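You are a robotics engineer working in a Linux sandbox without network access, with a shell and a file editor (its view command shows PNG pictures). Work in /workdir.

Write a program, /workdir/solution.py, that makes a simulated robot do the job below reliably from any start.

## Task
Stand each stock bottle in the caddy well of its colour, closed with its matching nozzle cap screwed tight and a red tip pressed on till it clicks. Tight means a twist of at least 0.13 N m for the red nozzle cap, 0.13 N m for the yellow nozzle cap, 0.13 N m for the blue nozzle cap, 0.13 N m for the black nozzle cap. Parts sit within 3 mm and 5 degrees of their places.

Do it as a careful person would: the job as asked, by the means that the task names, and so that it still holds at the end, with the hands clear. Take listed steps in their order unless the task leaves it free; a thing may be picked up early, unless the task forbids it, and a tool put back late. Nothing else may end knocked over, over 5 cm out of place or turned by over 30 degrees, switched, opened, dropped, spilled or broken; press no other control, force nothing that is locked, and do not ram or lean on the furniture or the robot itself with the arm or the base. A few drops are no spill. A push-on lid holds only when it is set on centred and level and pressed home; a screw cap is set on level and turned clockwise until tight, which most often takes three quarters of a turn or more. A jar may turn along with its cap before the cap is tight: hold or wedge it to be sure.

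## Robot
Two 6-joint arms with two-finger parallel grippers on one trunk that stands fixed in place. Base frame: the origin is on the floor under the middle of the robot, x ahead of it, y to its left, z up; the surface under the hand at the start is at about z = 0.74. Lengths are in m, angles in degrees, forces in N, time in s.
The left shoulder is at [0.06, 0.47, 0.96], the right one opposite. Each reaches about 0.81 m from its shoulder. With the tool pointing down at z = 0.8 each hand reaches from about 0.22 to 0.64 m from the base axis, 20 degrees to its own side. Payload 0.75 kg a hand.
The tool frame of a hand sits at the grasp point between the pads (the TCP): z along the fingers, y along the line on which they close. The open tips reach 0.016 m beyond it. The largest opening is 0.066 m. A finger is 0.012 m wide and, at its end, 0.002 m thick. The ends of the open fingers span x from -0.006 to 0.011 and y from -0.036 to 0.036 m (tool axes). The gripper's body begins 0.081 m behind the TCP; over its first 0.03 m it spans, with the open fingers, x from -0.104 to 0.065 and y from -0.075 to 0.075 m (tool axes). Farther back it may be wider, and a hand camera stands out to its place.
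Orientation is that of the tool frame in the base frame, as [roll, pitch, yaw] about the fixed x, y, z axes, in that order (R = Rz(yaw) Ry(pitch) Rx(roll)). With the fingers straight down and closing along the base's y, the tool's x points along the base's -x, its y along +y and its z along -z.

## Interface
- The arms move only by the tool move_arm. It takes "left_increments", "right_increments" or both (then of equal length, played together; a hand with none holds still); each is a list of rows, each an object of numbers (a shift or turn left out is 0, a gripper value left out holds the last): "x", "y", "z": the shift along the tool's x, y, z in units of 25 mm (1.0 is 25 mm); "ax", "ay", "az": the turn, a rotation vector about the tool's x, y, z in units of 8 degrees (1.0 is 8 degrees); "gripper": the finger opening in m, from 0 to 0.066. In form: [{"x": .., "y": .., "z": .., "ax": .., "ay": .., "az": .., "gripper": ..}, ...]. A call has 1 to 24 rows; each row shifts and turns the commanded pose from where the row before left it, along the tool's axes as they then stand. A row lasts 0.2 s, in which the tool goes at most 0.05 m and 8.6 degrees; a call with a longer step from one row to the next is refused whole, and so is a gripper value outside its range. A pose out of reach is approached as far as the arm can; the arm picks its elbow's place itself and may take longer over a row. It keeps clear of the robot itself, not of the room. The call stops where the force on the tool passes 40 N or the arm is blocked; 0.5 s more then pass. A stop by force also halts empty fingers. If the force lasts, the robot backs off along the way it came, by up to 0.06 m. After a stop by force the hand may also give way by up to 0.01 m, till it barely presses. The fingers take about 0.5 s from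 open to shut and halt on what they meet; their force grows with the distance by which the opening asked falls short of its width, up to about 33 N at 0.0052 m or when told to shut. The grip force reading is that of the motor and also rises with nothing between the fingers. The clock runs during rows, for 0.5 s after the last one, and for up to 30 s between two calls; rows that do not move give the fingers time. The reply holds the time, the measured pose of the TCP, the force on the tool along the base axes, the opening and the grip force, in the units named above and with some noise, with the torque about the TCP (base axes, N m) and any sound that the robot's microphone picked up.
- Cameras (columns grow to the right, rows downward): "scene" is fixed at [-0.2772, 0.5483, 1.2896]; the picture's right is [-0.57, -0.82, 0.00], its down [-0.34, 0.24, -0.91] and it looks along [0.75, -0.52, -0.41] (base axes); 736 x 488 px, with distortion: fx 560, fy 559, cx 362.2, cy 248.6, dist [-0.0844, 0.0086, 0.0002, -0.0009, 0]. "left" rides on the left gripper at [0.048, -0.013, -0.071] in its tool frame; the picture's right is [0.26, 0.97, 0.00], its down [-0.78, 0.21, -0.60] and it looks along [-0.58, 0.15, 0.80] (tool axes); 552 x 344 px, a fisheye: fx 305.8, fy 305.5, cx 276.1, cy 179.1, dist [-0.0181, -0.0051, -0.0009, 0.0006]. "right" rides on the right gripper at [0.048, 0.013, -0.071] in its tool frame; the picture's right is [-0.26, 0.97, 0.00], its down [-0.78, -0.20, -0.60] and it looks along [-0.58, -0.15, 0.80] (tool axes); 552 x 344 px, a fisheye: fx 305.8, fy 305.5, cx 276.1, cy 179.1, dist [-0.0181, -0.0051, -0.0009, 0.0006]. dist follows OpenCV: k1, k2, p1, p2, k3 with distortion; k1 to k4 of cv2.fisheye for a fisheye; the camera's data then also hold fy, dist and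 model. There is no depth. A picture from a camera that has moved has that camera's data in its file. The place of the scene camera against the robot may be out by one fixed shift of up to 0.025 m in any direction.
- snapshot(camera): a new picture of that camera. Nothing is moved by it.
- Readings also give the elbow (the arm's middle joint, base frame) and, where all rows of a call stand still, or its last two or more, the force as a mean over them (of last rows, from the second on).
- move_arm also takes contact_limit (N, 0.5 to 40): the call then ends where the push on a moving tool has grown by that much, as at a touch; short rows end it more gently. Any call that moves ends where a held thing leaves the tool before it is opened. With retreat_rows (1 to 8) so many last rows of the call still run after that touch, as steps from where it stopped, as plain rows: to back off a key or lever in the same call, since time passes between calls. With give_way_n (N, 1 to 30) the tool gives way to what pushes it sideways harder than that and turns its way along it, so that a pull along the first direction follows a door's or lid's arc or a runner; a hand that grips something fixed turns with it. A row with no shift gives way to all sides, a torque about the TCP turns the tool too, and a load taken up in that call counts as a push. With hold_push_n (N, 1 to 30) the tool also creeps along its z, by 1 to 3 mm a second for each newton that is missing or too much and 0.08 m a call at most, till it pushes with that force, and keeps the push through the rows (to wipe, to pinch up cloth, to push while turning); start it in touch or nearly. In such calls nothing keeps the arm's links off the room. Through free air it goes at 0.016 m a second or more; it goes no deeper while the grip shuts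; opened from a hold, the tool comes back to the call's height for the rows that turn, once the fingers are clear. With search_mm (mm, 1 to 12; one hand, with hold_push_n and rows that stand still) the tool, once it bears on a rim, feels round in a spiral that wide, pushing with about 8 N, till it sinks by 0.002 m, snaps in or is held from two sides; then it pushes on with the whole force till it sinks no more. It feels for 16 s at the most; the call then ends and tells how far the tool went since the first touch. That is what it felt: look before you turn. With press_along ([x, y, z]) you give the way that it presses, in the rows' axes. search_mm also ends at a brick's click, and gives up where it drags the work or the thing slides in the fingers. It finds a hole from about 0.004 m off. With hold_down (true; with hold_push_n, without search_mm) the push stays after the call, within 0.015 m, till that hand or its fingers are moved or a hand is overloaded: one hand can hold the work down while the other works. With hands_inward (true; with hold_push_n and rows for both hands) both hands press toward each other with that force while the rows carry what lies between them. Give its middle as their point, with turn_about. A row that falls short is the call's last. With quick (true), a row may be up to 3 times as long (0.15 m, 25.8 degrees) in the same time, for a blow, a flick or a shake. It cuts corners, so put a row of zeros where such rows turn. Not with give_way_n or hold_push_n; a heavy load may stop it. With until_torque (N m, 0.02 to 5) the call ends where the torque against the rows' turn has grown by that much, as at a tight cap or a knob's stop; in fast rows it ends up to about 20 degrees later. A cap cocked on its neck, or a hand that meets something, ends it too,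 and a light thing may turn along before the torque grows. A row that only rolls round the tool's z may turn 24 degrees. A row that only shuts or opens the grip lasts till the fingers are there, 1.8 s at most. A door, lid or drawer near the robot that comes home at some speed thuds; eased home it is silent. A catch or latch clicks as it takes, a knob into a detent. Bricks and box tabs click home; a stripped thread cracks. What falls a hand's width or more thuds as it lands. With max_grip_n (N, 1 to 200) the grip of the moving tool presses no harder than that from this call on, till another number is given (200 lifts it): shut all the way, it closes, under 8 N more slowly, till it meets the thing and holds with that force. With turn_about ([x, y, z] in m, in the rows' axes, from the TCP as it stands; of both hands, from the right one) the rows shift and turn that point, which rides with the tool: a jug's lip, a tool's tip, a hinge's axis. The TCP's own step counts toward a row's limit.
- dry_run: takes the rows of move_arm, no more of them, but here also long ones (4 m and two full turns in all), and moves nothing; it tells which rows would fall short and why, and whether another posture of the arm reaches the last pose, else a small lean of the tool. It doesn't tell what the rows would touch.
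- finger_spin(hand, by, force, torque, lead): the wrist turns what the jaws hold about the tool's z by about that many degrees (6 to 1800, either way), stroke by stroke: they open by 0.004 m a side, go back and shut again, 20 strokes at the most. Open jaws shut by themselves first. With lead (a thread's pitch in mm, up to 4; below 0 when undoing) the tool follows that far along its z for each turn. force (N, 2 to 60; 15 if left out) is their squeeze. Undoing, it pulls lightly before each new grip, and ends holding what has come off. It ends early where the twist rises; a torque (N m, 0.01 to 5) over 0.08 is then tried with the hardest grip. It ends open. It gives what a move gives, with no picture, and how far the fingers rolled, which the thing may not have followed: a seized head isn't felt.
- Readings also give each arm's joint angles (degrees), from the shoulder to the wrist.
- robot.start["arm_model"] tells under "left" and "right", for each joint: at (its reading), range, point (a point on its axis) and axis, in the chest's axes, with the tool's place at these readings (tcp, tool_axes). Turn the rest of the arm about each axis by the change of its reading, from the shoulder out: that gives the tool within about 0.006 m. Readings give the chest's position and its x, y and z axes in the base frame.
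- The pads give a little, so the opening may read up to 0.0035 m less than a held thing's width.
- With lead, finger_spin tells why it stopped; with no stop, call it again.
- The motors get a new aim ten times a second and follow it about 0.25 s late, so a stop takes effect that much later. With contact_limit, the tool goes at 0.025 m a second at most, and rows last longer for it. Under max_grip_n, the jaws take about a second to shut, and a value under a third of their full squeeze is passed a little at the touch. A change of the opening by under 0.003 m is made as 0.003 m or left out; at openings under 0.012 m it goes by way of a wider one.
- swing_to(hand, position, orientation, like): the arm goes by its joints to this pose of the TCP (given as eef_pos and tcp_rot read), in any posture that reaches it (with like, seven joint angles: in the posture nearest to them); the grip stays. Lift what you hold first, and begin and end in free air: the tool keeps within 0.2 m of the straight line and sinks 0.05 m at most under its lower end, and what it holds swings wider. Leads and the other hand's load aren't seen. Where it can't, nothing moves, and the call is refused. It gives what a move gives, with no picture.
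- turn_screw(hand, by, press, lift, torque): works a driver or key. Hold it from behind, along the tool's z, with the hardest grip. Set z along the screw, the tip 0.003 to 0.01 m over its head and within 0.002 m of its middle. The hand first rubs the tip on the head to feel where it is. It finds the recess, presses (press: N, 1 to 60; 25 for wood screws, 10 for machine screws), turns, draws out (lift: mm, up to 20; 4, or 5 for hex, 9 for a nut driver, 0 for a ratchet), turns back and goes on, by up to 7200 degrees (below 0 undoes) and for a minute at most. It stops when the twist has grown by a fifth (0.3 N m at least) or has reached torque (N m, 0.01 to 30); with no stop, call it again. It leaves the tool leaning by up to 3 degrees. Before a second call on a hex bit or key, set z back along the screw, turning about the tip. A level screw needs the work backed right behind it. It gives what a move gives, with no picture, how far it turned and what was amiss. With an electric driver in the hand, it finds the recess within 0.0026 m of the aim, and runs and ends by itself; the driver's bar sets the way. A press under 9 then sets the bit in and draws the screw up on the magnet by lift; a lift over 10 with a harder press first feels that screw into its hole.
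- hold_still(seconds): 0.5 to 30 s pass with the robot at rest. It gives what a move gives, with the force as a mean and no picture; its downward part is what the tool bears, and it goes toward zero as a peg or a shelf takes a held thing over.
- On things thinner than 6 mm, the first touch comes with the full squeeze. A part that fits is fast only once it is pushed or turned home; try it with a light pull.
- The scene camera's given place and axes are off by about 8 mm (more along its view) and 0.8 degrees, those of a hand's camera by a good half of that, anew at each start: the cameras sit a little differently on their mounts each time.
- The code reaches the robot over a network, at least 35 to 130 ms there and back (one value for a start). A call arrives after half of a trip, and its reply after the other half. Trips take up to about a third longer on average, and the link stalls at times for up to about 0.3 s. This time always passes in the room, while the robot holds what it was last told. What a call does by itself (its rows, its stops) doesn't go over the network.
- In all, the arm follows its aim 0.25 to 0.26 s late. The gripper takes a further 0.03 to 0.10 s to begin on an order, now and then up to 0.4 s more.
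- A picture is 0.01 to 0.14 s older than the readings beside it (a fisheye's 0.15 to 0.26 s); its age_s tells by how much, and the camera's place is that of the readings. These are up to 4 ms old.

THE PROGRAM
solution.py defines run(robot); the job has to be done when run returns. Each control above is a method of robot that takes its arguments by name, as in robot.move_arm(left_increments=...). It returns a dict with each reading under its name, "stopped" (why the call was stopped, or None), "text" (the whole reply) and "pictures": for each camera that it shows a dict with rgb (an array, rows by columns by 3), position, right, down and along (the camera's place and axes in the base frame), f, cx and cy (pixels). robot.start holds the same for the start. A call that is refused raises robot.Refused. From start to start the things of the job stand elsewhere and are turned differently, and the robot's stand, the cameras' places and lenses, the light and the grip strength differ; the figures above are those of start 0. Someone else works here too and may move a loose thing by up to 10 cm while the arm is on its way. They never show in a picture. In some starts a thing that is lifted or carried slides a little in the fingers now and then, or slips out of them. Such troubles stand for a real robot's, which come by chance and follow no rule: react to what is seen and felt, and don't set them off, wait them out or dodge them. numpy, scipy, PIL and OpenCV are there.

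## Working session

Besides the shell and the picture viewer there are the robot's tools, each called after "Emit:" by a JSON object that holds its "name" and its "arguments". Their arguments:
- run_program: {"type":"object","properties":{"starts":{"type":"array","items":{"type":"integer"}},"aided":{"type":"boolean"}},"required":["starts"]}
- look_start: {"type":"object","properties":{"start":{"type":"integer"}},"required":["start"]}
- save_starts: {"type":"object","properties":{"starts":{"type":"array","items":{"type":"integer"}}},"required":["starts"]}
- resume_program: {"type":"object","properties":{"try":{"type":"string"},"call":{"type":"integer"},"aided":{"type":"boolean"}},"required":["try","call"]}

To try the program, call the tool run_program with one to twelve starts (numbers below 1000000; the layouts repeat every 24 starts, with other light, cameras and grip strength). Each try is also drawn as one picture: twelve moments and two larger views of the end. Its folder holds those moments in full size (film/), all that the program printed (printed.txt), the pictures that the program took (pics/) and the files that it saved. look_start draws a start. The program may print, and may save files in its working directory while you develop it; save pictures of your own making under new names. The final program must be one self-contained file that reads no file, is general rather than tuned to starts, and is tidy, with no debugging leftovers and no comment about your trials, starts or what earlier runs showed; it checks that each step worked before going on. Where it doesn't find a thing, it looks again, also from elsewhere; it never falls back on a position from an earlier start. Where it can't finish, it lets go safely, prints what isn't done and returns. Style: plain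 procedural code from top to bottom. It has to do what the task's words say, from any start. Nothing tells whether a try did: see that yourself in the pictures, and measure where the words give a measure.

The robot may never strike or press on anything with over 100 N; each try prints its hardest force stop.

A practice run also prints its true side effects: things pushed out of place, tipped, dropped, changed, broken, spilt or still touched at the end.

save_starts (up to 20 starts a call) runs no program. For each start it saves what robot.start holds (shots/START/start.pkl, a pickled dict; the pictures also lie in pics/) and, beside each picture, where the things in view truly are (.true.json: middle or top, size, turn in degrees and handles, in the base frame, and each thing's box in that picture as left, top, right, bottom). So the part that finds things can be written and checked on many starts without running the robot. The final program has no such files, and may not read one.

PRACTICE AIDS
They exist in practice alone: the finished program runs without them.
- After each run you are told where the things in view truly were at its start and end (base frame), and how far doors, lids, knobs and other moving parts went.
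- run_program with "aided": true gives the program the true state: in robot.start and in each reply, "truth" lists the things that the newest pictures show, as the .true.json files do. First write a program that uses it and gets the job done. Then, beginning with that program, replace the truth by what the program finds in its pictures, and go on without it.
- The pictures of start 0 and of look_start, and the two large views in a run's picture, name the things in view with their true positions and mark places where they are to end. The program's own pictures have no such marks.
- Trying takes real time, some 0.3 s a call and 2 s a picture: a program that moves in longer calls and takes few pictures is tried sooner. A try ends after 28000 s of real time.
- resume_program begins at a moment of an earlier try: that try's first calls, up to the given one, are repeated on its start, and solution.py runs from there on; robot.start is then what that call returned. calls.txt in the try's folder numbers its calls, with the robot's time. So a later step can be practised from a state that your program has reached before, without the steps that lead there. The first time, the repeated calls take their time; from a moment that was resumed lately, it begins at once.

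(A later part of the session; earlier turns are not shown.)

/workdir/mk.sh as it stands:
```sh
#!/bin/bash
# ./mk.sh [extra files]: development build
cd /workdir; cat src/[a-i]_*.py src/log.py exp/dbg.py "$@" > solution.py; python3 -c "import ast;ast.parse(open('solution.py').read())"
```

```bash
cd /workdir; cat src/a_base.py src/b_motion.py
```

```text
import itertools

import cv2
import numpy as np
from scipy import ndimage
from scipy.spatial.transform import Rotation

DEG = np.pi / 180
EX, EY, EZ = np.eye(3)
HANDS = ("left", "right")
COLOURS = ("red", "yellow", "blue", "black")

# The arms: shoulder, upper arm, forearm, wrist to TCP.
SHOULDER = {"left": np.array([0.06, 0.47, 0.96]), "right": np.array([0.06, -0.47, 0.96])}
UPPER_ARM = np.array([0.05955, 0.0, 0.3])
FOREARM = 0.3
HAND_LENGTH = 0.1997
JOINT_LOW = np.array([-120, -100, 22, -170, -101, -170]) * DEG
JOINT_HIGH = np.array([120, 69, 160, 170, 122, 170]) * DEG
COMPLIANCE = np.array([1.33, 0.216, 0.252, 5.5, 1.55, 5.5]) * DEG
DROOP = np.array([0.0, 0.163, 0.165, 1.4, 0.65, 1.4]) * DEG
STICTION = np.array([0.2, 0.09, 0.15, 0.05, 0.06, 0.22]) * DEG
STICTION_PER_SAG = np.array([0.0, 0.52, 0.33, 0.3, 0.15, 0.0])
OPEN = 0.066
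# How far off the six joint readings, the shoulder's place and the shift and turn of the camera's mount may be.
ERROR_SPREAD = np.r_[np.array([0.8, 0.5, 0.5, 2.5, 1.5, 2.5]) * DEG, [0.002] * 3, 0.003, 0.003, 0.005, [0.4 * DEG] * 3]

# Cross sections of a finger: along the tool's x, outward from the gap, along the tool's z.
FINGER_END = np.array([[8.3, 0, 15.7], [8.3, 1.65, 15.7], [-1.6, 1.65, 15.7], [-1.6, 0, 15.7]]) / 1000
FINGER_ROOT = np.array([[22, 5.5, -40], [19.2, 26.7, -40], [-12.5, 26.7, -40], [-21.5, 5.5, -40]]) / 1000
FINGER_HEEL = np.array([[33, 6, -52], [31, 42, -52], [-26, 42, -80], [-30, 6, -70], [30, 42, -68]]) / 1000

TABLE_Z = 0.74
BOARD_HALF = np.array([0.32, 0.1])
BOARD_Z = 0.749
CADDY_HALF = np.array([0.152, 0.044])
CADDY_HEIGHT = 0.048
WELL_RADIUS = 0.0265
WELL_DEPTH = 0.04
WELLS = np.array([[k * 0.075, 0.008, 0.0] for k in (-1.5, -0.5, 0.5, 1.5)])
MARK_OFFSET = np.array([0.0, -0.04, 0.0])

# The parts are solids of revolution: height and radius along the outline, and the height of the coloured part.
PROFILE = {"bottle": np.array([[0, 0], [0, 22], [3.5, 25.2], [118, 25.3], [140, 25.3], [145.5, 21.5], [149, 15.4], [162, 15], [162, 0]]) / 1000,
           "cap": np.array([[0, 0], [0, 18.2], [1, 19.1], [13, 19.1], [15, 16.6], [15, 6.3], [20, 6], [20, 3.8], [33.5, 2], [33.5, 0]]) / 1000,
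           "tip": np.array([[0, 0], [0, 7], [1, 7], [2.5, 6.1], [16.5, 5.7], [19, 4.2], [20, 2.5], [20, 0]]) / 1000}
RADIUS = {"bottle": 0.0254, "cap": 0.0188, "tip": 0.0062}
BODY = {"bottle": 0.118, "cap": 0.015, "tip": 0.02}
# Heights on a bottle: of its cap when set on and when tight, and of the tip over the cap's lower edge.
CAP_SET, CAP_TIGHT, TIP_HOME = 0.1565, 0.152, 0.02
PITCH = 0.0037


# ---------------------------------------------------------------- geometry

def unit(v):
    v = np.asarray(v, float)
    return v / (np.linalg.norm(v, axis=-1, keepdims=True) + 1e-12)


def norm(v):
    return np.linalg.norm(v, axis=-1)


def wrap(a):
    return (a + np.pi) % (2 * np.pi) - np.pi


def turn(vector):
    return Rotation.from_rotvec(vector).as_matrix()


def turn_vector(R):
    return Rotation.from_matrix(R).as_rotvec()


def about(axis, angle):
    """Rotation matrices about axis 0, 1 or 2, for one angle or an array of them."""
    angle = np.asarray(angle, float)
    i, j = (axis + 1) % 3, (axis + 2) % 3
    R = np.zeros(angle.shape + (3, 3))
    R[..., axis, axis] = 1
    R[..., i, i] = R[..., j, j] = np.cos(angle)
    R[..., j, i] = np.sin(angle)
    R[..., i, j] = -R[..., j, i]
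    return R


def turn_onto(a, b):
    """The least rotation that takes direction a to direction b."""
    axis = np.cross(a, b)
    if norm(axis) < 1e-9:
        axis = np.cross(a, EX if abs(a[0]) < 0.9 else EY) * 1e-9
    return turn(unit(axis * 1e6) * np.arctan2(norm(axis), np.dot(a, b)))


def angle_between(a, b):
    return np.arccos(np.clip(np.sum(unit(a) * unit(b), -1), -1, 1))


def tool_axes(heading, lean, spin):
    """Tool pointing down, then leant towards the heading and spun about itself (degrees)."""
    return about(2, np.multiply(heading, DEG)) @ about(1, np.pi - np.multiply(lean, DEG)) @ about(2, np.multiply(spin, DEG))


# ---------------------------------------------------------------- kinematics

def chain(base, q):
    """Elbow, wrist, TCP, tool axes and the six joint axes for joint angles q (any leading shape)."""
    q = np.asarray(q, float)
    waist = about(2, q[..., 0])
    upper = waist @ about(1, q[..., 1])
    fore = upper @ about(1, q[..., 2])
    rolled = fore @ about(2, q[..., 3])
    R = rolled @ about(1, q[..., 4]) @ about(2, q[..., 5])
    elbow = base + upper @ UPPER_ARM
    wrist = elbow + fore[..., 2] * FOREARM
    axes = np.stack([waist[..., 2], waist[..., 1], waist[..., 1], fore[..., 2], rolled[..., 1], R[..., 2]], -2)
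    return elbow, wrist, wrist + R[..., 2] * HAND_LENGTH, R, axes


def forward(base, q):
    return chain(base, q)[2:4]


def inverse(base, p, R, near=None):
    """Joint angles for a tool pose, NaN out of reach; the wrist posture nearest to near, else the plain one."""
    w = p - R[..., 2] * HAND_LENGTH - base
    length, offset = norm(UPPER_ARM), np.arctan2(UPPER_ARM[0], UPPER_ARM[2])
    c = (norm(w) ** 2 - length ** 2 - FOREARM ** 2) / (2 * length * FOREARM)
    bend = np.arccos(np.where(np.abs(c) < 1, c, np.nan))
    rise = np.arctan2(norm(w[..., :2]), w[..., 2]) - np.arctan2(FOREARM * np.sin(bend), length + FOREARM * np.cos(bend))
    waist = np.arctan2(w[..., 1], w[..., 0])
    M = np.swapaxes(about(2, waist) @ about(1, rise + bend), -1, -2) @ R
    roll = np.arctan2(M[..., 1, 2], M[..., 0, 2])
    pitch = np.arccos(np.clip(M[..., 2, 2], -1, 1))
    total = np.arctan2(M[..., 1, 0] - M[..., 0, 1], M[..., 0, 0] + M[..., 1, 1])
    a = np.stack([waist, rise - offset, bend + offset, roll, pitch, wrap(total - roll)], -1)
    b = np.stack([waist, rise - offset, bend + offset, wrap(roll + np.pi), -pitch, wrap(total - roll + np.pi)], -1)
    if near is None:
        first = np.abs(a[..., 3]) <= np.pi / 2
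    else:
        first = np.abs(a - near).sum(-1) <= np.abs(b - near).sum(-1)
    return np.where(first[..., None], a, b)


def joint_twists(base, q, origin):
    """How the point origin moves and turns with each joint: a 6 by 6 matrix, a column a joint."""
    elbow, wrist, _, _, axes = chain(base, q)
    points = np.array([base, base, elbow, wrist, wrist, wrist])
    return np.hstack([np.cross(axes, origin - points), axes]).T


def sag(q):
    """By how much each joint gives under the arm's own weight."""
    elbow, wrist, tcp, R, axes = chain(np.zeros(3), q)
    masses = [(1, 0.79, 0.68 * elbow), (2, 0.32, elbow + 0.35 * (wrist - elbow)),
              (3, 0.53, elbow + 0.87 * (wrist - elbow)), (5, 0.6, tcp + R @ [-0.008, 0, -0.11])]
    points = [np.zeros(3), np.zeros(3), elbow, wrist, wrist, wrist]
    return DROOP * [sum(axes[j] @ np.cross(at - points[j], -9.81 * kg * EZ) for last, kg, at in masses if j <= last)
                         for j in range(6)]


def stiction(q):
    """By how much each joint trails its aim before it moves."""
    return STICTION + STICTION_PER_SAG * np.abs(sag(q))


def joint_signs(hand):
    return np.array([-1, 1, 1, -1, 1, -1] if hand == "left" else [1] * 6)


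def read_pose(reply, hand):
    return np.array(reply[hand + "_eef_pos"], float), Rotation.from_euler("xyz", reply[hand + "_tcp_rot"], degrees=True).as_matrix()


def read_joints(reply, hand):
    """The joint angles that belong to the pose as read, which has more digits than the angles have."""
    coarse = np.array(reply[hand + "_joint angles"])[[0, 1, 3, 4, 5, 6]] * joint_signs(hand) * DEG
    p, R = read_pose(reply, hand)
    q = coarse.copy()
    for _ in range(2):
        at, axes = forward(SHOULDER[hand], q)
        J = joint_twists(SHOULDER[hand], q, at) * np.array([5, 5, 5, 1, 1, 1])[:, None]
        miss = np.r_[(p - at) * 5, turn_vector(R @ axes.T)]
        q += np.linalg.solve(J.T @ J + 0.02 * np.eye(6), J.T @ miss + 0.02 * (coarse - q))
    return q


def other_hand(hand):
    return HANDS[1 - HANDS.index(hand)]


# ---------------------------------------------------------------- moving

DEAD_ZONE = np.array([0.03, 0.03, 0.04, 0.12, 0.1, 0.3]) * DEG
FINGER_BALLS = np.array([[-0.6, 0.8, 14.7, 1], [7.3, 0.8, 14.7, 1], [-0.8, 2.8, 8, 2.4], [7.5, 2.8, 8, 2.4], [-2.5, 5, 0, 3.8], [9, 5, 0, 3.8],
                         [-4, 7.5, -10, 5.5], [10.5, 7.5, -10, 5.5], [-6, 11, -22, 8], [12.5, 11, -22, 8],
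                         [-8, 16, -38, 12], [15, 16, -38, 12], [-10, 22, -60, 18], [15, 22, -60, 18]]) / 1000
job = {}
world = {}
things = []
arms = {hand: dict(base=SHOULDER[hand], offsets=np.zeros(6), mount=np.zeros(6), balance=np.float32([0.95, 1, 1.08]),
                   slack=np.zeros(6), pressing=None, held=None, grip=None, lifted=False) for hand in HANDS}


def require(condition, complaint):
    if not condition:
        raise RuntimeError(complaint)


def name(thing):
    return thing["colour"] + " " + thing["kind"]


def family(thing):
    """A part and the parts that are fixed on it."""
    return [thing] + [part for rider, _ in thing["riders"] for part in family(rider)]


def other_things(*left_out):
    return [thing for thing in things if all(thing["number"] != entry["number"] for entry in left_out)]


def put(thing, p, axis):
    """Notes where a part is, and with it the parts that are fixed on it."""
    thing["p"], thing["axis"] = p, axis
    for rider, height in thing["riders"]:
        put(rider, p + height * axis, axis)


def lose(thing, complaint):
    """Forgets where a part is, and breaks off the step."""
    things[:] = other_things(*family(thing))
    raise RuntimeError(f"the {name(thing)} {complaint}")


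def take_in(reply):
    """Keeps the readings of a reply, moves held parts along with their hands, and notices when one has left them."""
    job["reply"] = reply
    job["heard"] = job.get("heard", "") + str(reply.get("heard", ""))
    for hand, arm in arms.items():
        arm["read"], arm["width"] = read_joints(reply, hand), reply[hand + "_opening"]
    for hand, arm in arms.items():
        thing, (p, R) = arm["held"], tool_pose(hand)
        if thing and arm["width"] < 1.2 * RADIUS[thing["kind"]] - 0.003:
            arm.update(held=None, lifted=False, pressing=None)
            lose(thing, "has slipped out of the fingers")
        if thing:
            put(thing, p + R @ arm["grip"][0], R @ arm["grip"][1])
    return reply


def wait(seconds):
    return take_in(job["robot"].hold_still(seconds=seconds))


def joints(hand):
    return arms[hand]["read"] + arms[hand]["offsets"]


def tool_pose(hand):
    return forward(arms[hand]["base"], joints(hand))


def rows_through(poses):
    """The rows that lead from pose to pose; a step too long for one row is split."""
    rows = []
    for (p, R), (to, axes) in zip(poses, poses[1:]):
        spin = turn_vector(R.T @ axes)
        count = int(max(norm(to - p) / 0.048, norm(spin) / (8.4 * DEG))) + 1
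        for k in range(count):
            shift = (to - p) @ R @ turn(spin * k / count)
            rows.append(dict(zip(("x", "y", "z", "ax", "ay", "az"), (np.r_[shift / 0.025, spin / (8 * DEG)] / count).tolist())))
    return rows


def send(hand, rows, **options):
    """Plays rows in calls of allowed length; ends at the first call that is stopped."""
    for first in range(0, len(rows), 24):
        reply = take_in(job["robot"].move_arm(**{hand + "_increments": rows[first:first + 24]}, **options))
        if reply["stopped"]:
            break
    return reply


def follow(hand, path, lead=1.0, touching=False, **options):
    """Runs through joint angles, a row each, aiming ahead by what the joints lose to weight and, by the share lead, to stiction.

    In free air the way starts from the readings; after a call that ends touching, from where that call aimed.
    """
    arm, start = arms[hand], joints(hand)
    require(np.isfinite(path).all(), f"the {hand} arm does not reach far enough")
    last, slack = start if arm["pressing"] is None else arm["pressing"], arm["slack"]
    aims = [last - arm["offsets"] - sag(last) + slack]
    for q in path:
        moving = np.abs(q - last) > DEAD_ZONE
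        slack = np.where(moving, arm["slack"] + lead * (np.sign(q - last) * stiction(q) - arm["slack"]), slack)
        last = np.where(moving, q, last)
        aims.append(last - arm["offsets"] - sag(last) + slack)
    reply = send(hand, rows_through(list(zip(*forward(SHOULDER[hand], aims)))), **options)
    if reply["stopped"]:
        arm.update(pressing=None, slack=np.zeros(6))
    elif touching:
        arm.update(pressing=last, slack=slack)
    else:
        moved, limit = joints(hand) - start, stiction(last)
        sliding = (moved * slack > 0) & (np.abs(moved) > np.maximum(0.1 * DEG, 0.3 * np.abs(last - start)))
        slack = np.where(sliding, np.sign(slack) * limit, np.clip(slack + last - joints(hand), -0.9 * limit, 0.9 * limit))
        arm.update(pressing=None, slack=slack)
    return reply


def press(hand, steps, **options):
    """Runs through tool poses, each with a force that the soft joints are to exert there."""
    base, path, q = arms[hand]["base"], [], joints(hand)
    for p, R, force in steps:
        q = inverse(base, p, R, q)
        path.append(q + COMPLIANCE * (force @ joint_twists(base, q, p)[:3]))
    return follow(hand, path, touching=True, **options)


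def paced(hand, path, speed):
    """A dense joint path thinned to one point a row, gentle at both ends; speed 1 is near a row's limit."""
    require(np.isfinite(path).all(), f"the {hand} arm does not reach far enough")
    path = np.vstack([joints(hand), path])
    p, R = forward(arms[hand]["base"], path)
    spin = np.arccos(np.clip((np.einsum("nij,nij->n", R[1:], R[:-1]) - 1) / 2, -1, 1))
    steps = np.max([norm(np.diff(p, axis=0)) / 0.035, spin / (7 * DEG), np.abs(np.diff(path, axis=0)).max(1) / (12 * DEG)], 0)
    way = np.r_[0, np.cumsum(steps + 1e-9)]
    count = int(np.ceil(way[-1] / speed))
    shares = np.ones(count) if count < 3 else np.r_[0.4, np.ones(count), 0.6, 0.25]
    marks = np.cumsum(shares) / shares.sum() * way[-1]
    return np.stack([np.interp(marks, way, path[:, j]) for j in range(6)], 1)


def straight_path(hand, start, p, R, count=12):
    """Joint angles along the straight line from the joint angles start to a tool pose."""
    base = arms[hand]["base"]
    p0, R0 = forward(base, start)
    spin, path = turn_vector(R @ R0.T), [start]
    for share in np.arange(1, count + 1) / count:
        path.append(inverse(base, p0 + share * (p - p0), turn(share * spin) @ R0, path[-1]))
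    return np.array(path[1:])


def glide(hand, p, R, speed=0.5, **options):
    return follow(hand, paced(hand, straight_path(hand, joints(hand), p, R), speed), **options)


def settle(hand, p, R, within=0.0008):
    """Corrects the tool's pose until the readings agree with it, asking a little less with each try."""
    for allowed in within + 0.0002 * np.arange(8):
        at, axes = tool_pose(hand)
        if norm(at - p) < allowed and norm(turn_vector(axes @ R.T)) < allowed * 15:
            return
        q = inverse(arms[hand]["base"], p, R, joints(hand))
        follow(hand, np.vstack([paced(hand, [q], 0.5), q]), lead=0.9)


def ease(hand):
    """Takes the push off what the hand presses on, without lifting it."""
    if arms[hand]["pressing"] is not None:
        follow(hand, [joints(hand)] * 2, lead=0, touching=True)


def set_fingers(hand, width, **options):
    return send(hand, [{"gripper": float(width)}], **options)


def hand_balls(width):
    """Balls that fill the hand, in the tool's frame: rows of centre and radius."""
    balls = [[0.049, y, -0.074, 0.017] for y in (-0.013, 0.013)] + [[0.04, 0, -0.092, 0.018]]
    balls += [[x, y, -0.092, 0.016] for x in (-0.016, 0.02) for y in (-0.06, -0.03, 0, 0.03, 0.06)]
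    balls += [[-0.085, y, -0.12, 0.027] for y in (-0.008, 0.008)] + [[-0.05, 0, -0.125, 0.028]]
    balls += [[0, 0, -0.122, 0.034], [0, 0, -0.16, 0.034], [0, 0, -0.2, 0.036]]
    for side in (1, -1):
        for x, out, z, radius in FINGER_BALLS:
            balls.append([x, side * (width / 2 + out), z, radius])
    return np.array(balls)


def arm_balls(hand, q, width):
    """Centres and radii of balls that fill hand, forearm and upper arm."""
    base = arms[hand]["base"]
    elbow, wrist, p, R, _ = chain(base, q)
    balls = hand_balls(width)
    limbs = [wrist + share * (elbow - wrist) for share in np.linspace(0.15, 1, 7)] + [base + share * (elbow - base) for share in (0.2, 0.4, 0.6, 0.8)]
    centres = np.concatenate([p[..., None, :] + balls[:, :3] @ np.swapaxes(R, -1, -2), np.stack(limbs, -2)], -2)
    return centres, np.r_[balls[:, 3], [0.036] * 6, [0.05] * 5]
```

```bash
cd /workdir; cat src/h_handle.py; cat exp/dbg.py src/log.py
```

```text
# ---------------------------------------------------------------- picking up and setting down

EASY = 9.0


def grasp(thing, hands, goal=None, rows=None):
    """Shuts the fingers of the best hand on a part, after a look from close by. Gives the hand."""
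    job["handled"] = thing
    for _ in range(3):
        plan = plan_grasp(thing, hands, goal, rows)
        require(np.isfinite(plan["cost"]), f"there is no way to take the {name(thing)}")
        hand, p, R = plan["hand"], plan["p"], plan["R"]
        park(other_hand(hand))
        set_fingers(hand, plan["opening"])
        travel(hand, inverse(arms[hand]["base"], p - BACK_OFF * R[:, 2], R))
        before = dict(thing)
        confirm(thing, [look(hand)])
        if norm(middle(thing) - middle(before)) < 0.005 and angle_between(thing["axis"], before["axis"]) < 10 * DEG:
            break
    change = turn_onto(before["axis"], thing["axis"])
    p, R = thing["p"] + change @ (p - before["p"]), change @ R
    short = p - (0.016 + RADIUS[thing["kind"]] - plan["depth"]) * R[:, 2]
    glide(hand, short, R)
    settle(hand, short, R, 0.0014)
    require(not glide(hand, p, R, 0.2)["stopped"], f"the fingers meet something at the {name(thing)}")
    settle(hand, p, R, 0.0008 + 0.02 * RADIUS[thing["kind"]])
    shut_on(hand, thing, plan["opening"])
    return hand


def shut_on(hand, thing, opening):
    arm, radius = arms[hand], RADIUS[thing["kind"]]
    set_fingers(hand, 0)
    if abs(arm["width"] + 0.0009 - 2 * radius) > 0.0012 + 0.07 * radius:
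        let_go(hand, opening)
        raise RuntimeError(f"the fingers have missed the {name(thing)}")
    p, R = tool_pose(hand)
    grip = (thing["p"] - p) @ R * [1, 0, 1] + 0.0003 * EY, unit(thing["axis"] @ R * [1, 0, 1])
    arm.update(held=thing, grip=grip, opening=opening, lifted=False)
    put(thing, p + R @ grip[0], R @ grip[1])


def let_go(hand, opening=None):
    """Opens the fingers and draws them back."""
    arms[hand].update(held=None, lifted=False)
    ease(hand)
    p, R = tool_pose(hand)
    set_fingers(hand, opening or arms[hand]["opening"])
    back = inverse(arms[hand]["base"], p + 0.002 * EZ - np.linspace(0, BACK_OFF, 10)[:, None] * R[:, 2], R, joints(hand))
    back = back[np.isfinite(back).all(1)]
    if len(back):
        follow(hand, paced(hand, back, 0.3))


def pick_up(thing, hands, goal):
    hand = grasp(thing, hands, goal)
    p, R = tool_pose(hand)
    arms[hand].update(lifted=True, tries=0)
    glide(hand, p + LIFT * EZ, R, 0.3)
    return hand


def plan_carry(hand, p, axis, rise):
    """The cost of bringing the held part to a place, if need be a little short of it, and the joint angles at the way in."""
    arm = arms[hand]
    for spare in (0.0, 0.1, 0.25):
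        cost, at, R = rate_grips(hand, arm["held"], [arm["grip"]], arm["opening"], p + spare * rise, axis, (1 - spare) * rise, family(arm["held"]))
        if np.isfinite(cost[0]):
            break
    return cost[0] + 30 * spare, inverse(arm["base"], at[0] + (1 - spare) * rise, R[0])


def carry_over(hand, p, axis, rise):
    """Brings the held part to the beginning of its way in and measures its seat in the fingers there. Gives the shot."""
    thing = arms[hand]["held"]
    for _ in range(3):
        cost, q = plan_carry(hand, p, axis, rise)
        require(np.isfinite(cost), f"there is no way to put the {name(thing)} in its place")
        travel(hand, q)
        shot = look(hand)
        check_grip(hand, [shot])
        if norm(thing["p"] - p - rise) < 0.012 and angle_between(thing["axis"], axis) < 10 * DEG:
            break
    return shot


def pose_for(hand, p, axis):
    """The tool pose next to the present one that has the held part at p and axis."""
    grip, R = arms[hand]["grip"], tool_pose(hand)[1]
    R = turn_onto(R @ grip[1], axis) @ R
    return p - R @ grip[0], R


def come_near(hand, p, R, way):
    """Comes to rest exactly at the distance way before a pose, moving along it last."""
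    glide(hand, p + way + 0.005 * unit(way), R, 0.4)
    glide(hand, p + way, R, 0.2)
    settle(hand, p + way, R)


def bear_down(hand, p, R, axis, depths, forces):
    """Goes down along an axis through these heights over the pose, then presses there with these forces. Gives the height reached."""
    press(hand, [(p + depth * axis, R, 0 * axis) for depth in depths] + [(p, R, -force * axis) for force in forces])
    return (tool_pose(hand)[0] - p) @ axis


def set_down(hand, p, axis):
    thing = arms[hand]["held"]
    carry_over(hand, p, axis, 0.03 * EZ)
    at, R = pose_for(hand, p, axis)
    come_near(hand, at, R, 0.005 * EZ)
    bear_down(hand, at, R, EZ, (0.003, 0.001), (1, 2.5, 2.5) if thing["kind"] == "bottle" else (0, 0.5))
    let_go(hand)
    put(thing, p, axis)


def free_spots(thing, radius):
    """Level places with that much room round them and none of the parts but this one; the roomiest in the middle first, or on its side if it needs much."""
    spots = table_grid(0.015, 0).reshape(-1, 3)
    spots[:, 2] = ground(spots)
    spots = spots[(np.abs(beyond_edge("board", BOARD_HALF, spots)) > radius + 0.004) & (spots[:, 0] > world["board"][0][0] - 0.18 + radius)]
    room = gaps(spots[:, None] + 0.02 * EZ, radius, family(thing), floor=False).min(1)
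    handy = [0.34, -0.06, TABLE_Z] if radius < 0.05 else [0.42, np.sign(thing["p"][1]) * 0.35, TABLE_Z]
    cost = 3 * norm(spots - handy) - 8 * np.minimum(room, 0.06)
    return spots[room > 0.012][np.argsort(cost[room > 0.012])]


def resting_poses(thing, tilts=None):
    """Places and axes in which a part could be left, the handiest first; a tip lies and the others stand, unless tilts are given."""
    kind, poses = thing["kind"], []
    tilts = np.array(tilts or [93 * (kind == "tip")]) * DEG
    axes = np.vstack([np.sin(tilt) * ring_directions(8 if np.sin(tilt) > 0.1 else 1) + np.cos(tilt) * EZ for tilt in tilts])
    spots = free_spots(thing, RADIUS[kind] + 0.001 + 0.4 * length(thing) * np.sin(tilts).max())
    while len(spots) and len(poses) < 32:
        poses += [(spots[0] + resting_height(kind, axis) * EZ - axis * BODY[kind] / 2, axis) for axis in axes]
        spots = spots[norm(spots - spots[0]) > 0.05]
    return poses


def lay_aside(hand):
    """Puts a part that is in the air down at a free place, if need be in a way that it will topple from."""
    thing = arms[hand]["held"]
    for tilts in (None, (0, 45, 90, 135, 180)):
        poses = resting_poses(thing, tilts)
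        costs = [plan_carry(hand, p, axis, 0.03 * EZ)[0] + 0.05 * rank for rank, (p, axis) in enumerate(poses)]
        if min(costs, default=np.inf) < 3 * EASY:
            break
    require(np.isfinite(costs).any(), f"there is no place to put the {name(thing)} down")
    set_down(hand, *poses[np.argmin(costs)])


def lay_handier(thing, hands, goal, limit):
    """Moves a part to where it can be taken for its goal at a cost under the limit. Tells whether there is such a place."""
    best = limit, None
    for p, axis in resting_poses(thing, [90] if thing["kind"] == "bottle" and thing["axis"][2] < 0.7 else None):
        cost = plan_grasp(dict(thing, p=p, axis=axis), hands, goal)["cost"]
        if cost < best[0]:
            best = min(best, (max(cost, plan_grasp(thing, HANDS, (p, axis, 0.03 * EZ))["cost"]), (p, axis)), key=lambda entry: entry[0])
        if best[0] < EASY:
            break
    if best[1]:
        set_down(pick_up(thing, HANDS, (*best[1], 0.03 * EZ)), *best[1])
    return best[1] is not None


def make_ready(thing, hands, goal):
    """Lays a part anew if it is hard to take for its goal as it lies."""
    cost = plan_grasp(thing, hands, goal)["cost"]
    if cost > 1.5 * EASY:
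        lay_handier(thing, hands, goal, cost - 3)
# ---- development wrapper: logs state and fits
import copy as _cp, base64 as _b64, zlib as _z, traceback as _tb
np.set_printoptions(linewidth=200,suppress=True,precision=1)
_G=globals(); _depth=[0]; _nt=[0]; _MAXT=6; _tr=open('trace.txt','w')
def _state(): return _pk.dumps((parts,things,arms,world,job.get('gone')))
def _say(*a): print('%d %.0f'%(job['robot']._n-1,job['reply']['t']),'.'*_depth[0],*a,file=_tr,flush=True)
def _short(x):
    if isinstance(x,dict) and 'kind' in x: return name(x)+str(x['number'])
    if isinstance(x,str): return x
    return ''
def _wrap(n,after=None,state=True):
    f=_G[n]
    def g(*a,**k):
        if state: job['robot'].note('state',fn=n,state=_state()); _say(n,*[s for s in map(_short,a) if s]); _depth[0]+=1
        try: r=f(*a,**k)
        except RuntimeError as e:
            if not hasattr(e,'told'):
                e.told=1; _say('!!',e); _nt[0]+=1
                if _nt[0]>=_MAXT: raise KeyError('too many troubles')
            raise
        finally: _depth[0]-=state
        if after: after(r,*a,**k)
        return r
    _G[n]=g
def _fit(r,t,views,spread,frame=np.eye(3),slack=.005):
    if _quiet[0]: return
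    job['robot'].note('fit',before={k:t[k] for k in('kind','colour','number','p','axis')},after={k:v for k,v in r.items() if k!='riders'},shots=[s.get('n') for s,_ in views],ats=[s['at'] for s,_ in views],spread=spread,frame=frame,state=_state())
    _say(' fit',name(t),[s.get('n') for s,_ in views],'d',(middle(r)-middle(t))@frame*1000,'%.1f'%(angle_between(r['axis'],t['axis'])/DEG),'m%.2f a%.2f c%.2f'%(r['match'],r['agreement'],r['contrast']))
_quiet=[0]
def _hush(n):
    f=_G[n]
    def g(*a,**k):
        _quiet[0]+=1
        try: return f(*a,**k)
        finally: _quiet[0]-=1
    _G[n]=g
_wrap('fit',_fit,False); _hush('take_stock'); _hush('search')
_wrap('take_shot',lambda r,h:r.update(n=job['robot']._n-1),False)
_plan={}
_wrap('plan_grasp',lambda r,*a,**k:_plan.update(r),False)
def _desc(h,t):
    g=arms[h]['grip']; return '[%d. %d. %.1f %.0f]'%((([.0034,0,_plan['depth']]-g[0])@g[1])*1000,np.arctan2(g[1][0],-g[1][2])/DEG,_plan['depth']*1000,_plan['opening']*1000)
def _F(h): r=job['reply']; return 'F%s o%.1f %s %s'%(np.array(r[h+'_contact_force']),r[h+'_opening']*1000,r['stopped'] or '',r.get('heard',''))
_wrap('shut_on',lambda r,h,t,o:_say(' shut',h,_desc(h,t),'cost %.1f'%_plan['cost'],'e',(tool_pose(h)[0]-_plan['p'])*1000,_F(h),job['reply'][h+'_gripper_force']),False)
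_wrap('bear_down',lambda r,h,p,R,ax,d,f:_say(' bear',f,'e',(tool_pose(h)[0]-p)*1000,'%.1f'%(norm(turn_vector(tool_pose(h)[1]@R.T))/DEG),_F(h)),False)
_wrap('come_near',lambda r,h,p,R,w:_say(' near e',(tool_pose(h)[0]-p-w)*1000,'%.1f'%(norm(turn_vector(tool_pose(h)[1]@R.T))/DEG),_F(h)),False)
_wrap('spin_cap',lambda r,c,by,f,**k:_say(' spin %.0f turned %.0f'%(by,c['turned']),'T',job['reply']['right_torque'][2],'e',(tool_pose('right')[0]-c['p']-.018*EZ)*1000,_F('right')[:50]),False)
_wrap('twist',lambda r:_say(' twist %.2f'%r),False)
_wrap('fit_caddy',lambda r,s,*a:_say(' caddy',[x.get('n') for x in s],(r[0][0]-world['caddy'][0])*1000,'%.2f'%r[1]),False)
_wrap('absent',lambda r,p,s:r and _say(' ABSENT',name(p)),False)
_wrap('take_stock',lambda r,s:_say(' stock missing',[name(p) for p in parts if not known(p)]))
_hush('check_grip'); _g={}
def _cg(h,shots,f=check_grip):
    g=arms[h]['grip']; f(h,shots); n=arms[h]['grip']; t=arms[h]['held']; c=BODY[t['kind']]/2
    _say(' grip',name(t),[s.get('n') for s in shots],'unchanged' if n is g else ((n[0]+c*n[1]-g[0]-c*g[1])*1000,round(angle_between(n[1],g[1])/DEG,1)))
check_grip=_cg
def _lu(h,base,shots,f=line_up):
    job['robot'].note('state',fn='line_up',state=_state(),shots=[s.get('n') for s in shots]); t=arms[h]['held']; a=(t['p'],base['p'],shots[-1]['at']); _fp.clear(); r=f(h,base,shots); shots=max(_fp,key=lambda e:e[0])[2]
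    _say(' line_up held',(t['p']-a[0])*1000,'base',(base['p']-a[1])*1000,'side',(shots[-1]['at']-a[2])*1000,r,[round(e[0]) for e in _fp]); return r
line_up=_lu; _fp=[]
_wrap('fit_pair',lambda r,*a:_fp.append(r),False)
_wrap('settle',lambda r,h,p,R,*a:norm(tool_pose(h)[0]-p)>.002 and _say(' UNSETTLED',(tool_pose(h)[0]-p)*1000,_F(h)),False)
for _n in 'survey seek close_bottle bring_to_station grasp set_down set_cap_on screw_tight press_tip_on aim side_shots stand_in_well lay_aside lay_handier free_hands let_go work'.split(): _wrap(_n)
_run=run
def run(robot):
    robot=_Log(robot)
    try:
        if 'RESUME' not in _G: _run(robot)
        else:
            a,b,c,d,e=_pk.loads(_z.decompress(_b64.b64decode(RESUME))); parts[:]=a; things[:]=b; arms.update(c); world.update(d); job.update(robot=robot,gone=e); take_in(robot.start)
            try: resumed()
            except RuntimeError as t: print('Trouble',t)
    except Exception: print(_tb.format_exc()[-900:])
    job['robot'].note('state',fn='end',state=_state()); print('END t=%.0f'%job['reply']['t'],sum(p['done'] for p in parts),'of 4')
import pickle as _pk, time as _tm
class _Log:
    def __init__(s,robot):
        s._r=robot; s.start=robot.start; s.Refused=robot.Refused; s._f=open('log.pkl','wb'); s._n=0; s._w('start',{},robot.start)
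    def _w(s,name,kw,r):
        r2=dict(r); r2['pictures']={c:{k:(cv2.imencode('.png',v[:,:,::-1])[1] if k=='rgb' else v) for k,v in p.items()} for c,p in r.get('pictures',{}).items()}
        _pk.dump((s._n,name,kw,r2,_tm.time()),s._f); s._f.flush(); s._n+=1
    def note(s,name,**kw):
        _pk.dump((s._n-1,'note:'+name,kw,{},_tm.time()),s._f); s._f.flush()
    def __getattr__(s,name):
        def f(**kw):
            r=getattr(s._r,name)(**kw); s._w(name,kw,r); return r
        return f
```

```bash
cd /workdir; cat src/i_job.py
```

```text
# ---------------------------------------------------------------- the job

# Heights of a part over its seat: where it is lined up, where it meets the rim, and down to where it feels for the way in.
HOVER = {"bottle": WELL_DEPTH + 0.02, "cap": 0.025, "tip": 0.024}
RIM = {"bottle": WELL_DEPTH, "cap": 0.0055, "tip": 0.0135}
PROBE = {"bottle": WELL_DEPTH - 0.012, "cap": 0.0, "tip": 0.004}
# The twist as read, which holds the wrist's friction besides the 0.13 N m that are asked for.
TIGHT = 0.24
FIRST_SPIN, LAST_SPIN = -160, 155
HOLDS = np.array([(height, angle, 0, 0.004, 0.065, 0) for height, angle in ((0.07, -80), (0.08, -80), (0.075, -70), (0.09, -85), (0.07, 80), (0.08, 80))])


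def seat(kind, bottle):
    """Place, axis and way in of a cap or tip on a bottle, or of the bottle in its well."""
    p, axis = well_floor(bottle["colour"]) if kind == "bottle" else (along_axis(bottle, CAP_SET if kind == "cap" else CAP_TIGHT + TIP_HOME), EZ)
    return p, axis, HOVER[kind] * axis


def aim(hand, bottle):
    """Carries the held part over its seat and lines it up by both cameras. Gives the tool's pose at the seat."""
    part = arms[hand]["held"]
    p, axis, rise = seat(part["kind"], bottle)
    shots = [carry_over(hand, p, axis, rise)]
    shots += side_shots(hand, p + rise, family(bottle) + [part])
    if part is bottle:
        line_up_with_well(hand, shots)
    else:
        base, height = family(bottle)[-1], CAP_TIGHT * len(bottle["riders"])
        if not line_up(hand, base, shots):
            lose(bottle, "is not where it was")
        put(bottle, along_axis(base, -height), base["axis"])
    return pose_for(hand, *seat(part["kind"], bottle)[:2])


def enter(hand, bottle):
    """Lowers the held part past the rim of its seat, feeling round for the way in. Gives the tool's pose at the seat."""
    kind = arms[hand]["held"]["kind"]
    axis, rim, probe = seat(kind, bottle)[1], RIM[kind], PROBE[kind]
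    depths, forces = [*np.linspace(rim + 0.002, probe, 6), probe], (2, 5, 5) if kind == "cap" else ()
    for radius in (0.0015, 0.003):
        p, R = aim(hand, bottle)
        for shift in np.vstack([np.zeros(3), radius * ring_directions(6)]):
            come_near(hand, p + shift, R, (rim + 0.004) * axis)
            if bear_down(hand, p + shift, R, axis, depths, forces) < 0.58 * rim + 0.42 * probe:
                return p + shift, R
        glide(hand, p + HOVER[kind] * axis, R, 0.3)
    raise RuntimeError(f"the {name(arms[hand]['held'])} does not go into its place")


def screwing_pose(cap_base, spin):
    """The right hand's pose on a cap, with its last joint at spin degrees."""
    heading = np.arctan2(*(cap_base - arms["right"]["base"])[1::-1]) / DEG
    return cap_base + 0.018 * EZ, tool_axes(heading, 0, spin)


def stands(bottle):
    return bottle["axis"][2] > 0.999 and abs(bottle["p"][2] - ground(bottle["p"])) < 0.004


def working_cost(bottle):
    """How hard it is to hold a bottle with the left hand where it stands while the right one turns its cap."""
    q = inverse(arms["right"]["base"], *screwing_pose(along_axis(bottle, CAP_SET + 0.04), 0))
    cost = 2 * posture_cost(q) if stands(bottle) and np.isfinite(q).all() else np.inf
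    return cost + plan_grasp(bottle, ["left"], rows=HOLDS)["cost"] if np.isfinite(cost) else np.inf


def plan_station(bottle):
    """The cost and the place of the best spot to bring a bottle to for its cap."""
    spots, plans = free_spots(bottle, RADIUS["bottle"])[:120], []
    costs = np.array([working_cost(dict(bottle, p=spot, axis=EZ)) for spot in spots]) + 0.01 * np.arange(len(spots))
    while np.isfinite(costs).any() and len(plans) < 4 and not any(cost < 2 * EASY for cost, _ in plans):
        spot = spots[costs.argmin()]
        plans.append((costs.min() + plan_grasp(bottle, HANDS, (spot, EZ, 0.03 * EZ))["cost"], spot))
        costs[norm(spots - spot) < 0.05] = np.inf
    return min(plans, key=lambda entry: entry[0], default=(np.inf, None))


def bring_to_station(bottle):
    spot = plan_station(bottle)[1]
    require(spot is not None, f"there is no room for the {name(bottle)} between the hands")
    make_ready(bottle, HANDS, (spot, EZ, 0.03 * EZ))
    set_down(pick_up(bottle, HANDS, (spot, EZ, 0.03 * EZ)), spot, EZ)


def set_cap_on(bottle, cap):
    make_ready(cap, HANDS, seat("cap", bottle))
    hand = pick_up(cap, HANDS, seat("cap", bottle))
    enter(hand, bottle)
    let_go(hand)
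    put(cap, along_axis(bottle, CAP_SET), EZ)
    cap["turned"] = 0


def spin_read():
    return joints("right")[5] / DEG


def twist():
    return np.mean([wait(0.5)["right_torque"][2] for _ in range(3)])


def take_cap(cap):
    """Winds the open right hand back and shuts it on the cap, pressing down."""
    p, R = screwing_pose(cap["p"], FIRST_SPIN)
    follow("right", paced("right", np.linspace(joints("right"), inverse(arms["right"]["base"], p + 0.008 * EZ, R), 30), 1))
    glide("right", p, R, 0.2)
    settle("right", p, R)
    set_fingers("right", 0)
    require(abs(arms["right"]["width"] - 2 * RADIUS["cap"]) < 0.004, f"the fingers have missed the {name(cap)}")
    bear_down("right", p, R, EZ, (), (2.5, 5))


def spin_cap(cap, by, force, **options):
    """Turns the right hand on the cap by so many degrees, following the thread."""
    first = spin_read()
    turns = np.linspace(0, by, int(abs(by) / 8) + 2)[1:]
    press("right", [(*screwing_pose(cap["p"] - EZ * PITCH * angle / 360, first + angle), -force * EZ) for angle in turns], **options)
    cap["p"] = cap["p"] - EZ * PITCH * (spin_read() - first) / 360
    cap["turned"] += spin_read() - first


def stroke(cap):
    """Turns the cap as far as the wrist goes, or until the twist stays high. Tells whether it is tight."""
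    for _ in range(8):
        if spin_read() < LAST_SPIN - 10:
            spin_cap(cap, min(110, LAST_SPIN - spin_read()), 5, until_torque=0.2)
            if job["reply"]["stopped"] or job["reply"]["right_torque"][2] > 0.17:
                for _ in range(4):
                    spin_cap(cap, min(4.5, LAST_SPIN + 10 - spin_read()), 2)
                    if twist() > TIGHT:
                        return True
    return False


def screw_tight(cap):
    p, R = screwing_pose(cap["p"], FIRST_SPIN)
    set_fingers("right", 0.054)
    travel("right", inverse(arms["right"]["base"], p + 0.04 * EZ, R))
    seen = refit(cap, [look("right")])
    if seen["match"] < 0.4:
        lose(cap, "does not sit on the neck")
    cap["p"] = np.r_[seen["p"][:2], cap["p"][2]]
    for _ in range(4):
        take_cap(cap)
        tight = stroke(cap)
        cocked = tight and cap["turned"] < 200 and cap["troubles"] < 2
        if cocked:
            spin_cap(cap, max(FIRST_SPIN - 8 - spin_read(), -cap["turned"] - 8), 0)
        if tight:
            let_go("right", 0.054)
            require(not cocked, f"the {name(cap)} has jammed on the neck")
            return
        ease("right")
        set_fingers("right", 0.054)
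    raise RuntimeError(f"the {name(cap)} turns without getting tight")


def sits_on(cap, bottle):
    offset = cap["p"] - bottle["p"]
    return norm(offset[:2]) < 0.005 and 0.148 < offset[2] < 0.16 and angle_between(cap["axis"], bottle["axis"]) < 7 * DEG


def close_bottle(bottle):
    """Sets the cap on, and screws it tight while the left hand holds the bottle."""
    cap = parts[bottle["number"] + len(COLOURS)]
    require(known(cap) or seek(cap), f"the {name(cap)} is nowhere to be seen")
    if not sits_on(cap, bottle):
        if working_cost(bottle) > EASY:
            bring_to_station(bottle)
        set_cap_on(bottle, cap)
    grasp(bottle, ["left"], rows=HOLDS)
    put(cap, np.r_[along_axis(bottle, CAP_SET)[:2], cap["p"][2]], EZ)
    job["handled"] = cap
    screw_tight(cap)
    bottle["riders"] = [(cap, CAP_TIGHT)]
    let_go("left")
    put(bottle, np.r_[bottle["p"][:2], ground(bottle["p"])], EZ)


def distance_to_wells(part):
    return min(norm((well_floor(colour)[0] - middle(part))[:2]) for colour in COLOURS)


def choose_tip(goal):
    """Of the tips that are easy to take, the one that the filled wells would hem in most; else the least hard one."""
    tips = loose_parts("tip")
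    require(any(map(known, tips)) or seek(tips[0]), "no tip is to be seen")
    tips = [tip for tip in tips if known(tip)]
    costs = [min(plan_grasp(tip, HANDS, goal)["cost"], 2 * EASY + plan_grasp(tip, HANDS)["cost"]) for tip in tips]
    return tips[np.argmin([max(cost, EASY) + 40 * min(distance_to_wells(tip), 0.15) + 5 * tip["troubles"] for tip, cost in zip(tips, costs)])]


def clicked():
    return "snap" in job["heard"] or "click" in job["heard"]


def press_home(hand, bottle, forces):
    """Sets the held tip over the nozzle and presses harder until it clicks; else lifts it off again. Tells whether it has clicked."""
    job["heard"] = ""
    p, R = enter(hand, bottle)
    for force in forces:
        if not clicked():
            bear_down(hand, p, R, EZ, (), (force - 3, force, force))
    ease(hand)
    if not clicked():
        glide(hand, p + HOVER["tip"] * EZ, R, 0.3)
    return clicked()


def press_tip_on(bottle):
    if working_cost(bottle) == np.inf:
        bring_to_station(bottle)
    tip = choose_tip(seat("tip", bottle))
    make_ready(tip, HANDS, seat("tip", bottle))
    hand = pick_up(tip, HANDS, seat("tip", bottle))
    require(press_home(hand, bottle, (6, 11, 16)) or press_home(hand, bottle, (6, 11, 16, 22)), "the tip has not clicked")
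    family(bottle)[1]["riders"] = [(tip, TIP_HOME)]
    let_go(hand)
    put(bottle, np.r_[bottle["p"][:2], ground(bottle["p"])], EZ)


def near_well(bottle):
    """The loose caps and tips that the bottle may stand in the way of once it is in its well."""
    floor = well_floor(bottle["colour"])[0]
    return [part for part in loose_parts("cap", "tip") if known(part) and norm((middle(part) - floor)[:2]) < 0.15]


def clear_round_well(bottle):
    """Moves away the small parts that could not be taken any more once the bottle stands in its well."""
    for part in near_well(bottle):
        place = bottle["p"], bottle["axis"]
        put(bottle, *well_floor(bottle["colour"]))
        cost = plan_grasp(part, HANDS)["cost"]
        put(bottle, *place)
        if cost > EASY:
            lay_handier(part, HANDS, None, cost - 2)


def in_well(bottle):
    floor, axis = well_floor(bottle["colour"])
    return norm(bottle["p"] - floor) < 0.004 and angle_between(bottle["axis"], axis) < 5 * DEG


def stand_in_well(bottle):
    clear_round_well(bottle)
    make_ready(bottle, HANDS, seat("bottle", bottle))
    hand = pick_up(bottle, HANDS, seat("bottle", bottle))
    p, R = enter(hand, bottle)
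    floor, axis = well_floor(bottle["colour"])
    arms[hand]["lifted"] = False
    bear_down(hand, p, R, axis, np.linspace(WELL_DEPTH - 0.013, 0, 7), (2, 4, 4))
    let_go(hand)
    put(bottle, floor, axis)
    seen = fit(bottle, views_of(bottle, [look(hand)]), [0.001, 0.001, 0.004, 0.02, 0.02, 0.02])
    put(bottle, seen["p"], seen["axis"])
    require(seen["match"] > 0.4 and in_well(bottle), f"the {name(bottle)} does not stand on the floor of its well")


def next_bottle(bottles):
    """A bottle that is begun, else the easiest to fetch; later come those that gave trouble, and those whose well is by a part that is hemmed in."""
    costs = [0 if bottle["riders"] or working_cost(bottle) < EASY else min(plan_station(bottle)[0], 300) for bottle in bottles]
    for k, bottle in enumerate(bottles):
        floor = well_floor(bottle["colour"])[0]
        hemmed_in = [part for part in near_well(bottle) if not bottle["riders"] and plan_grasp(part, HANDS)["cost"] == np.inf]
        costs[k] += 400 * (bottle["troubles"] // 4) + sum(100 - 400 * norm((middle(part) - floor)[:2]) for part in hemmed_in)
    return bottles[np.argmin(costs)]


def finish(bottle):
    if not bottle["riders"]:
        close_bottle(bottle)
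    if len(family(bottle)) < 3:
        press_tip_on(bottle)
    if not in_well(bottle):
        stand_in_well(bottle)
    bottle["done"] = True


def find_bottles():
    for bottle in loose_parts("bottle"):
        if not known(bottle) and bottle["number"] not in job["gone"] and not seek(bottle):
            job["gone"].append(bottle["number"])


def withdraw(hand):
    """Lifts an empty hand straight up over the bottles, as far as that is free, and parks it."""
    path = raised(hand, joints(hand), max(OVER_BOTTLES + 0.06 - tool_pose(hand)[0][2], 0))
    room = arm_gaps(hand, path, arms[hand]["width"])
    free = np.cumprod((room > np.minimum(room[0], 0.008) - 0.001).all(1)).sum()
    if free > 2:
        follow(hand, paced(hand, path[:free], 0.6))
    park(hand)


def free_hands():
    """Lets go of what stands by itself, puts down what is in the air, and withdraws both hands."""
    for hand in HANDS[::-1]:
        arm = arms[hand]
        if not arm["lifted"]:
            if arm["held"] or job["reply"][hand + "_gripper_force"] > 5:
                let_go(hand, min(arm["width"] + 0.012, OPEN))
            withdraw(hand)
    for hand in HANDS:
        if arms[hand]["lifted"]:
            arms[hand]["tries"] += 1
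            if arms[hand]["tries"] > 3:
                let_go(hand)
            else:
                find_bottles()
                park(other_hand(hand))
                lay_aside(hand)
            withdraw(hand)


def get_bearings():
    """Surveys the table, from other places too if need be, until the arms agree on where caddy and board are."""
    shots = []
    for shift in (0.0, 0.03, -0.02):
        world.clear()
        shots += survey(SURVEY, shift)
        if calibrate(shots):
            return shots
    raise RuntimeError("caddy and board are not found")


def undisturbed():
    """Whether a glance by each hand shows every part in its place."""
    shots = [prepare(shot) for shot in survey(SURVEY[3:4])]
    return not any(absent(thing, shots) for thing in things)


def work(shots):
    """Finishes bottle after bottle. Looks over the whole table after any trouble and at the end."""
    for _ in range(40):
        bottle = job["handled"] = None
        try:
            if shots is None:
                free_hands()
                shots = [prepare(shot) for shot in survey(SURVEY)]
                find_caddy(shots)
                check_done(shots)
            if shots:
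                take_stock(shots)
            find_bottles()
            left = [part for part in loose_parts("bottle") if known(part) and not part["done"] and part["troubles"] < 10]
            if not left:
                return
            bottle = next_bottle(left)
            finish(bottle)
            free_hands()
            shots = [] if len(left) > 1 and undisturbed() else None
        except (RuntimeError, job["robot"].Refused) as trouble:
            print(f"Trouble: {trouble}.")
            shots = None
            for part in parts:
                part["troubles"] += part is bottle or part is job["handled"]


def run(robot):
    job.update(robot=robot, gone=[])
    take_in(robot.start)
    try:
        work(get_bearings())
        free_hands()
    except (RuntimeError, robot.Refused) as trouble:
        print(f"Given up: {trouble}.")
    for bottle in loose_parts("bottle"):
        if not bottle["done"]:
            print(f"Not done: the {name(bottle)}.")
```

```bash
cd /workdir; ./mk.sh; cp -r src src_018
```

```text
(no output)
```

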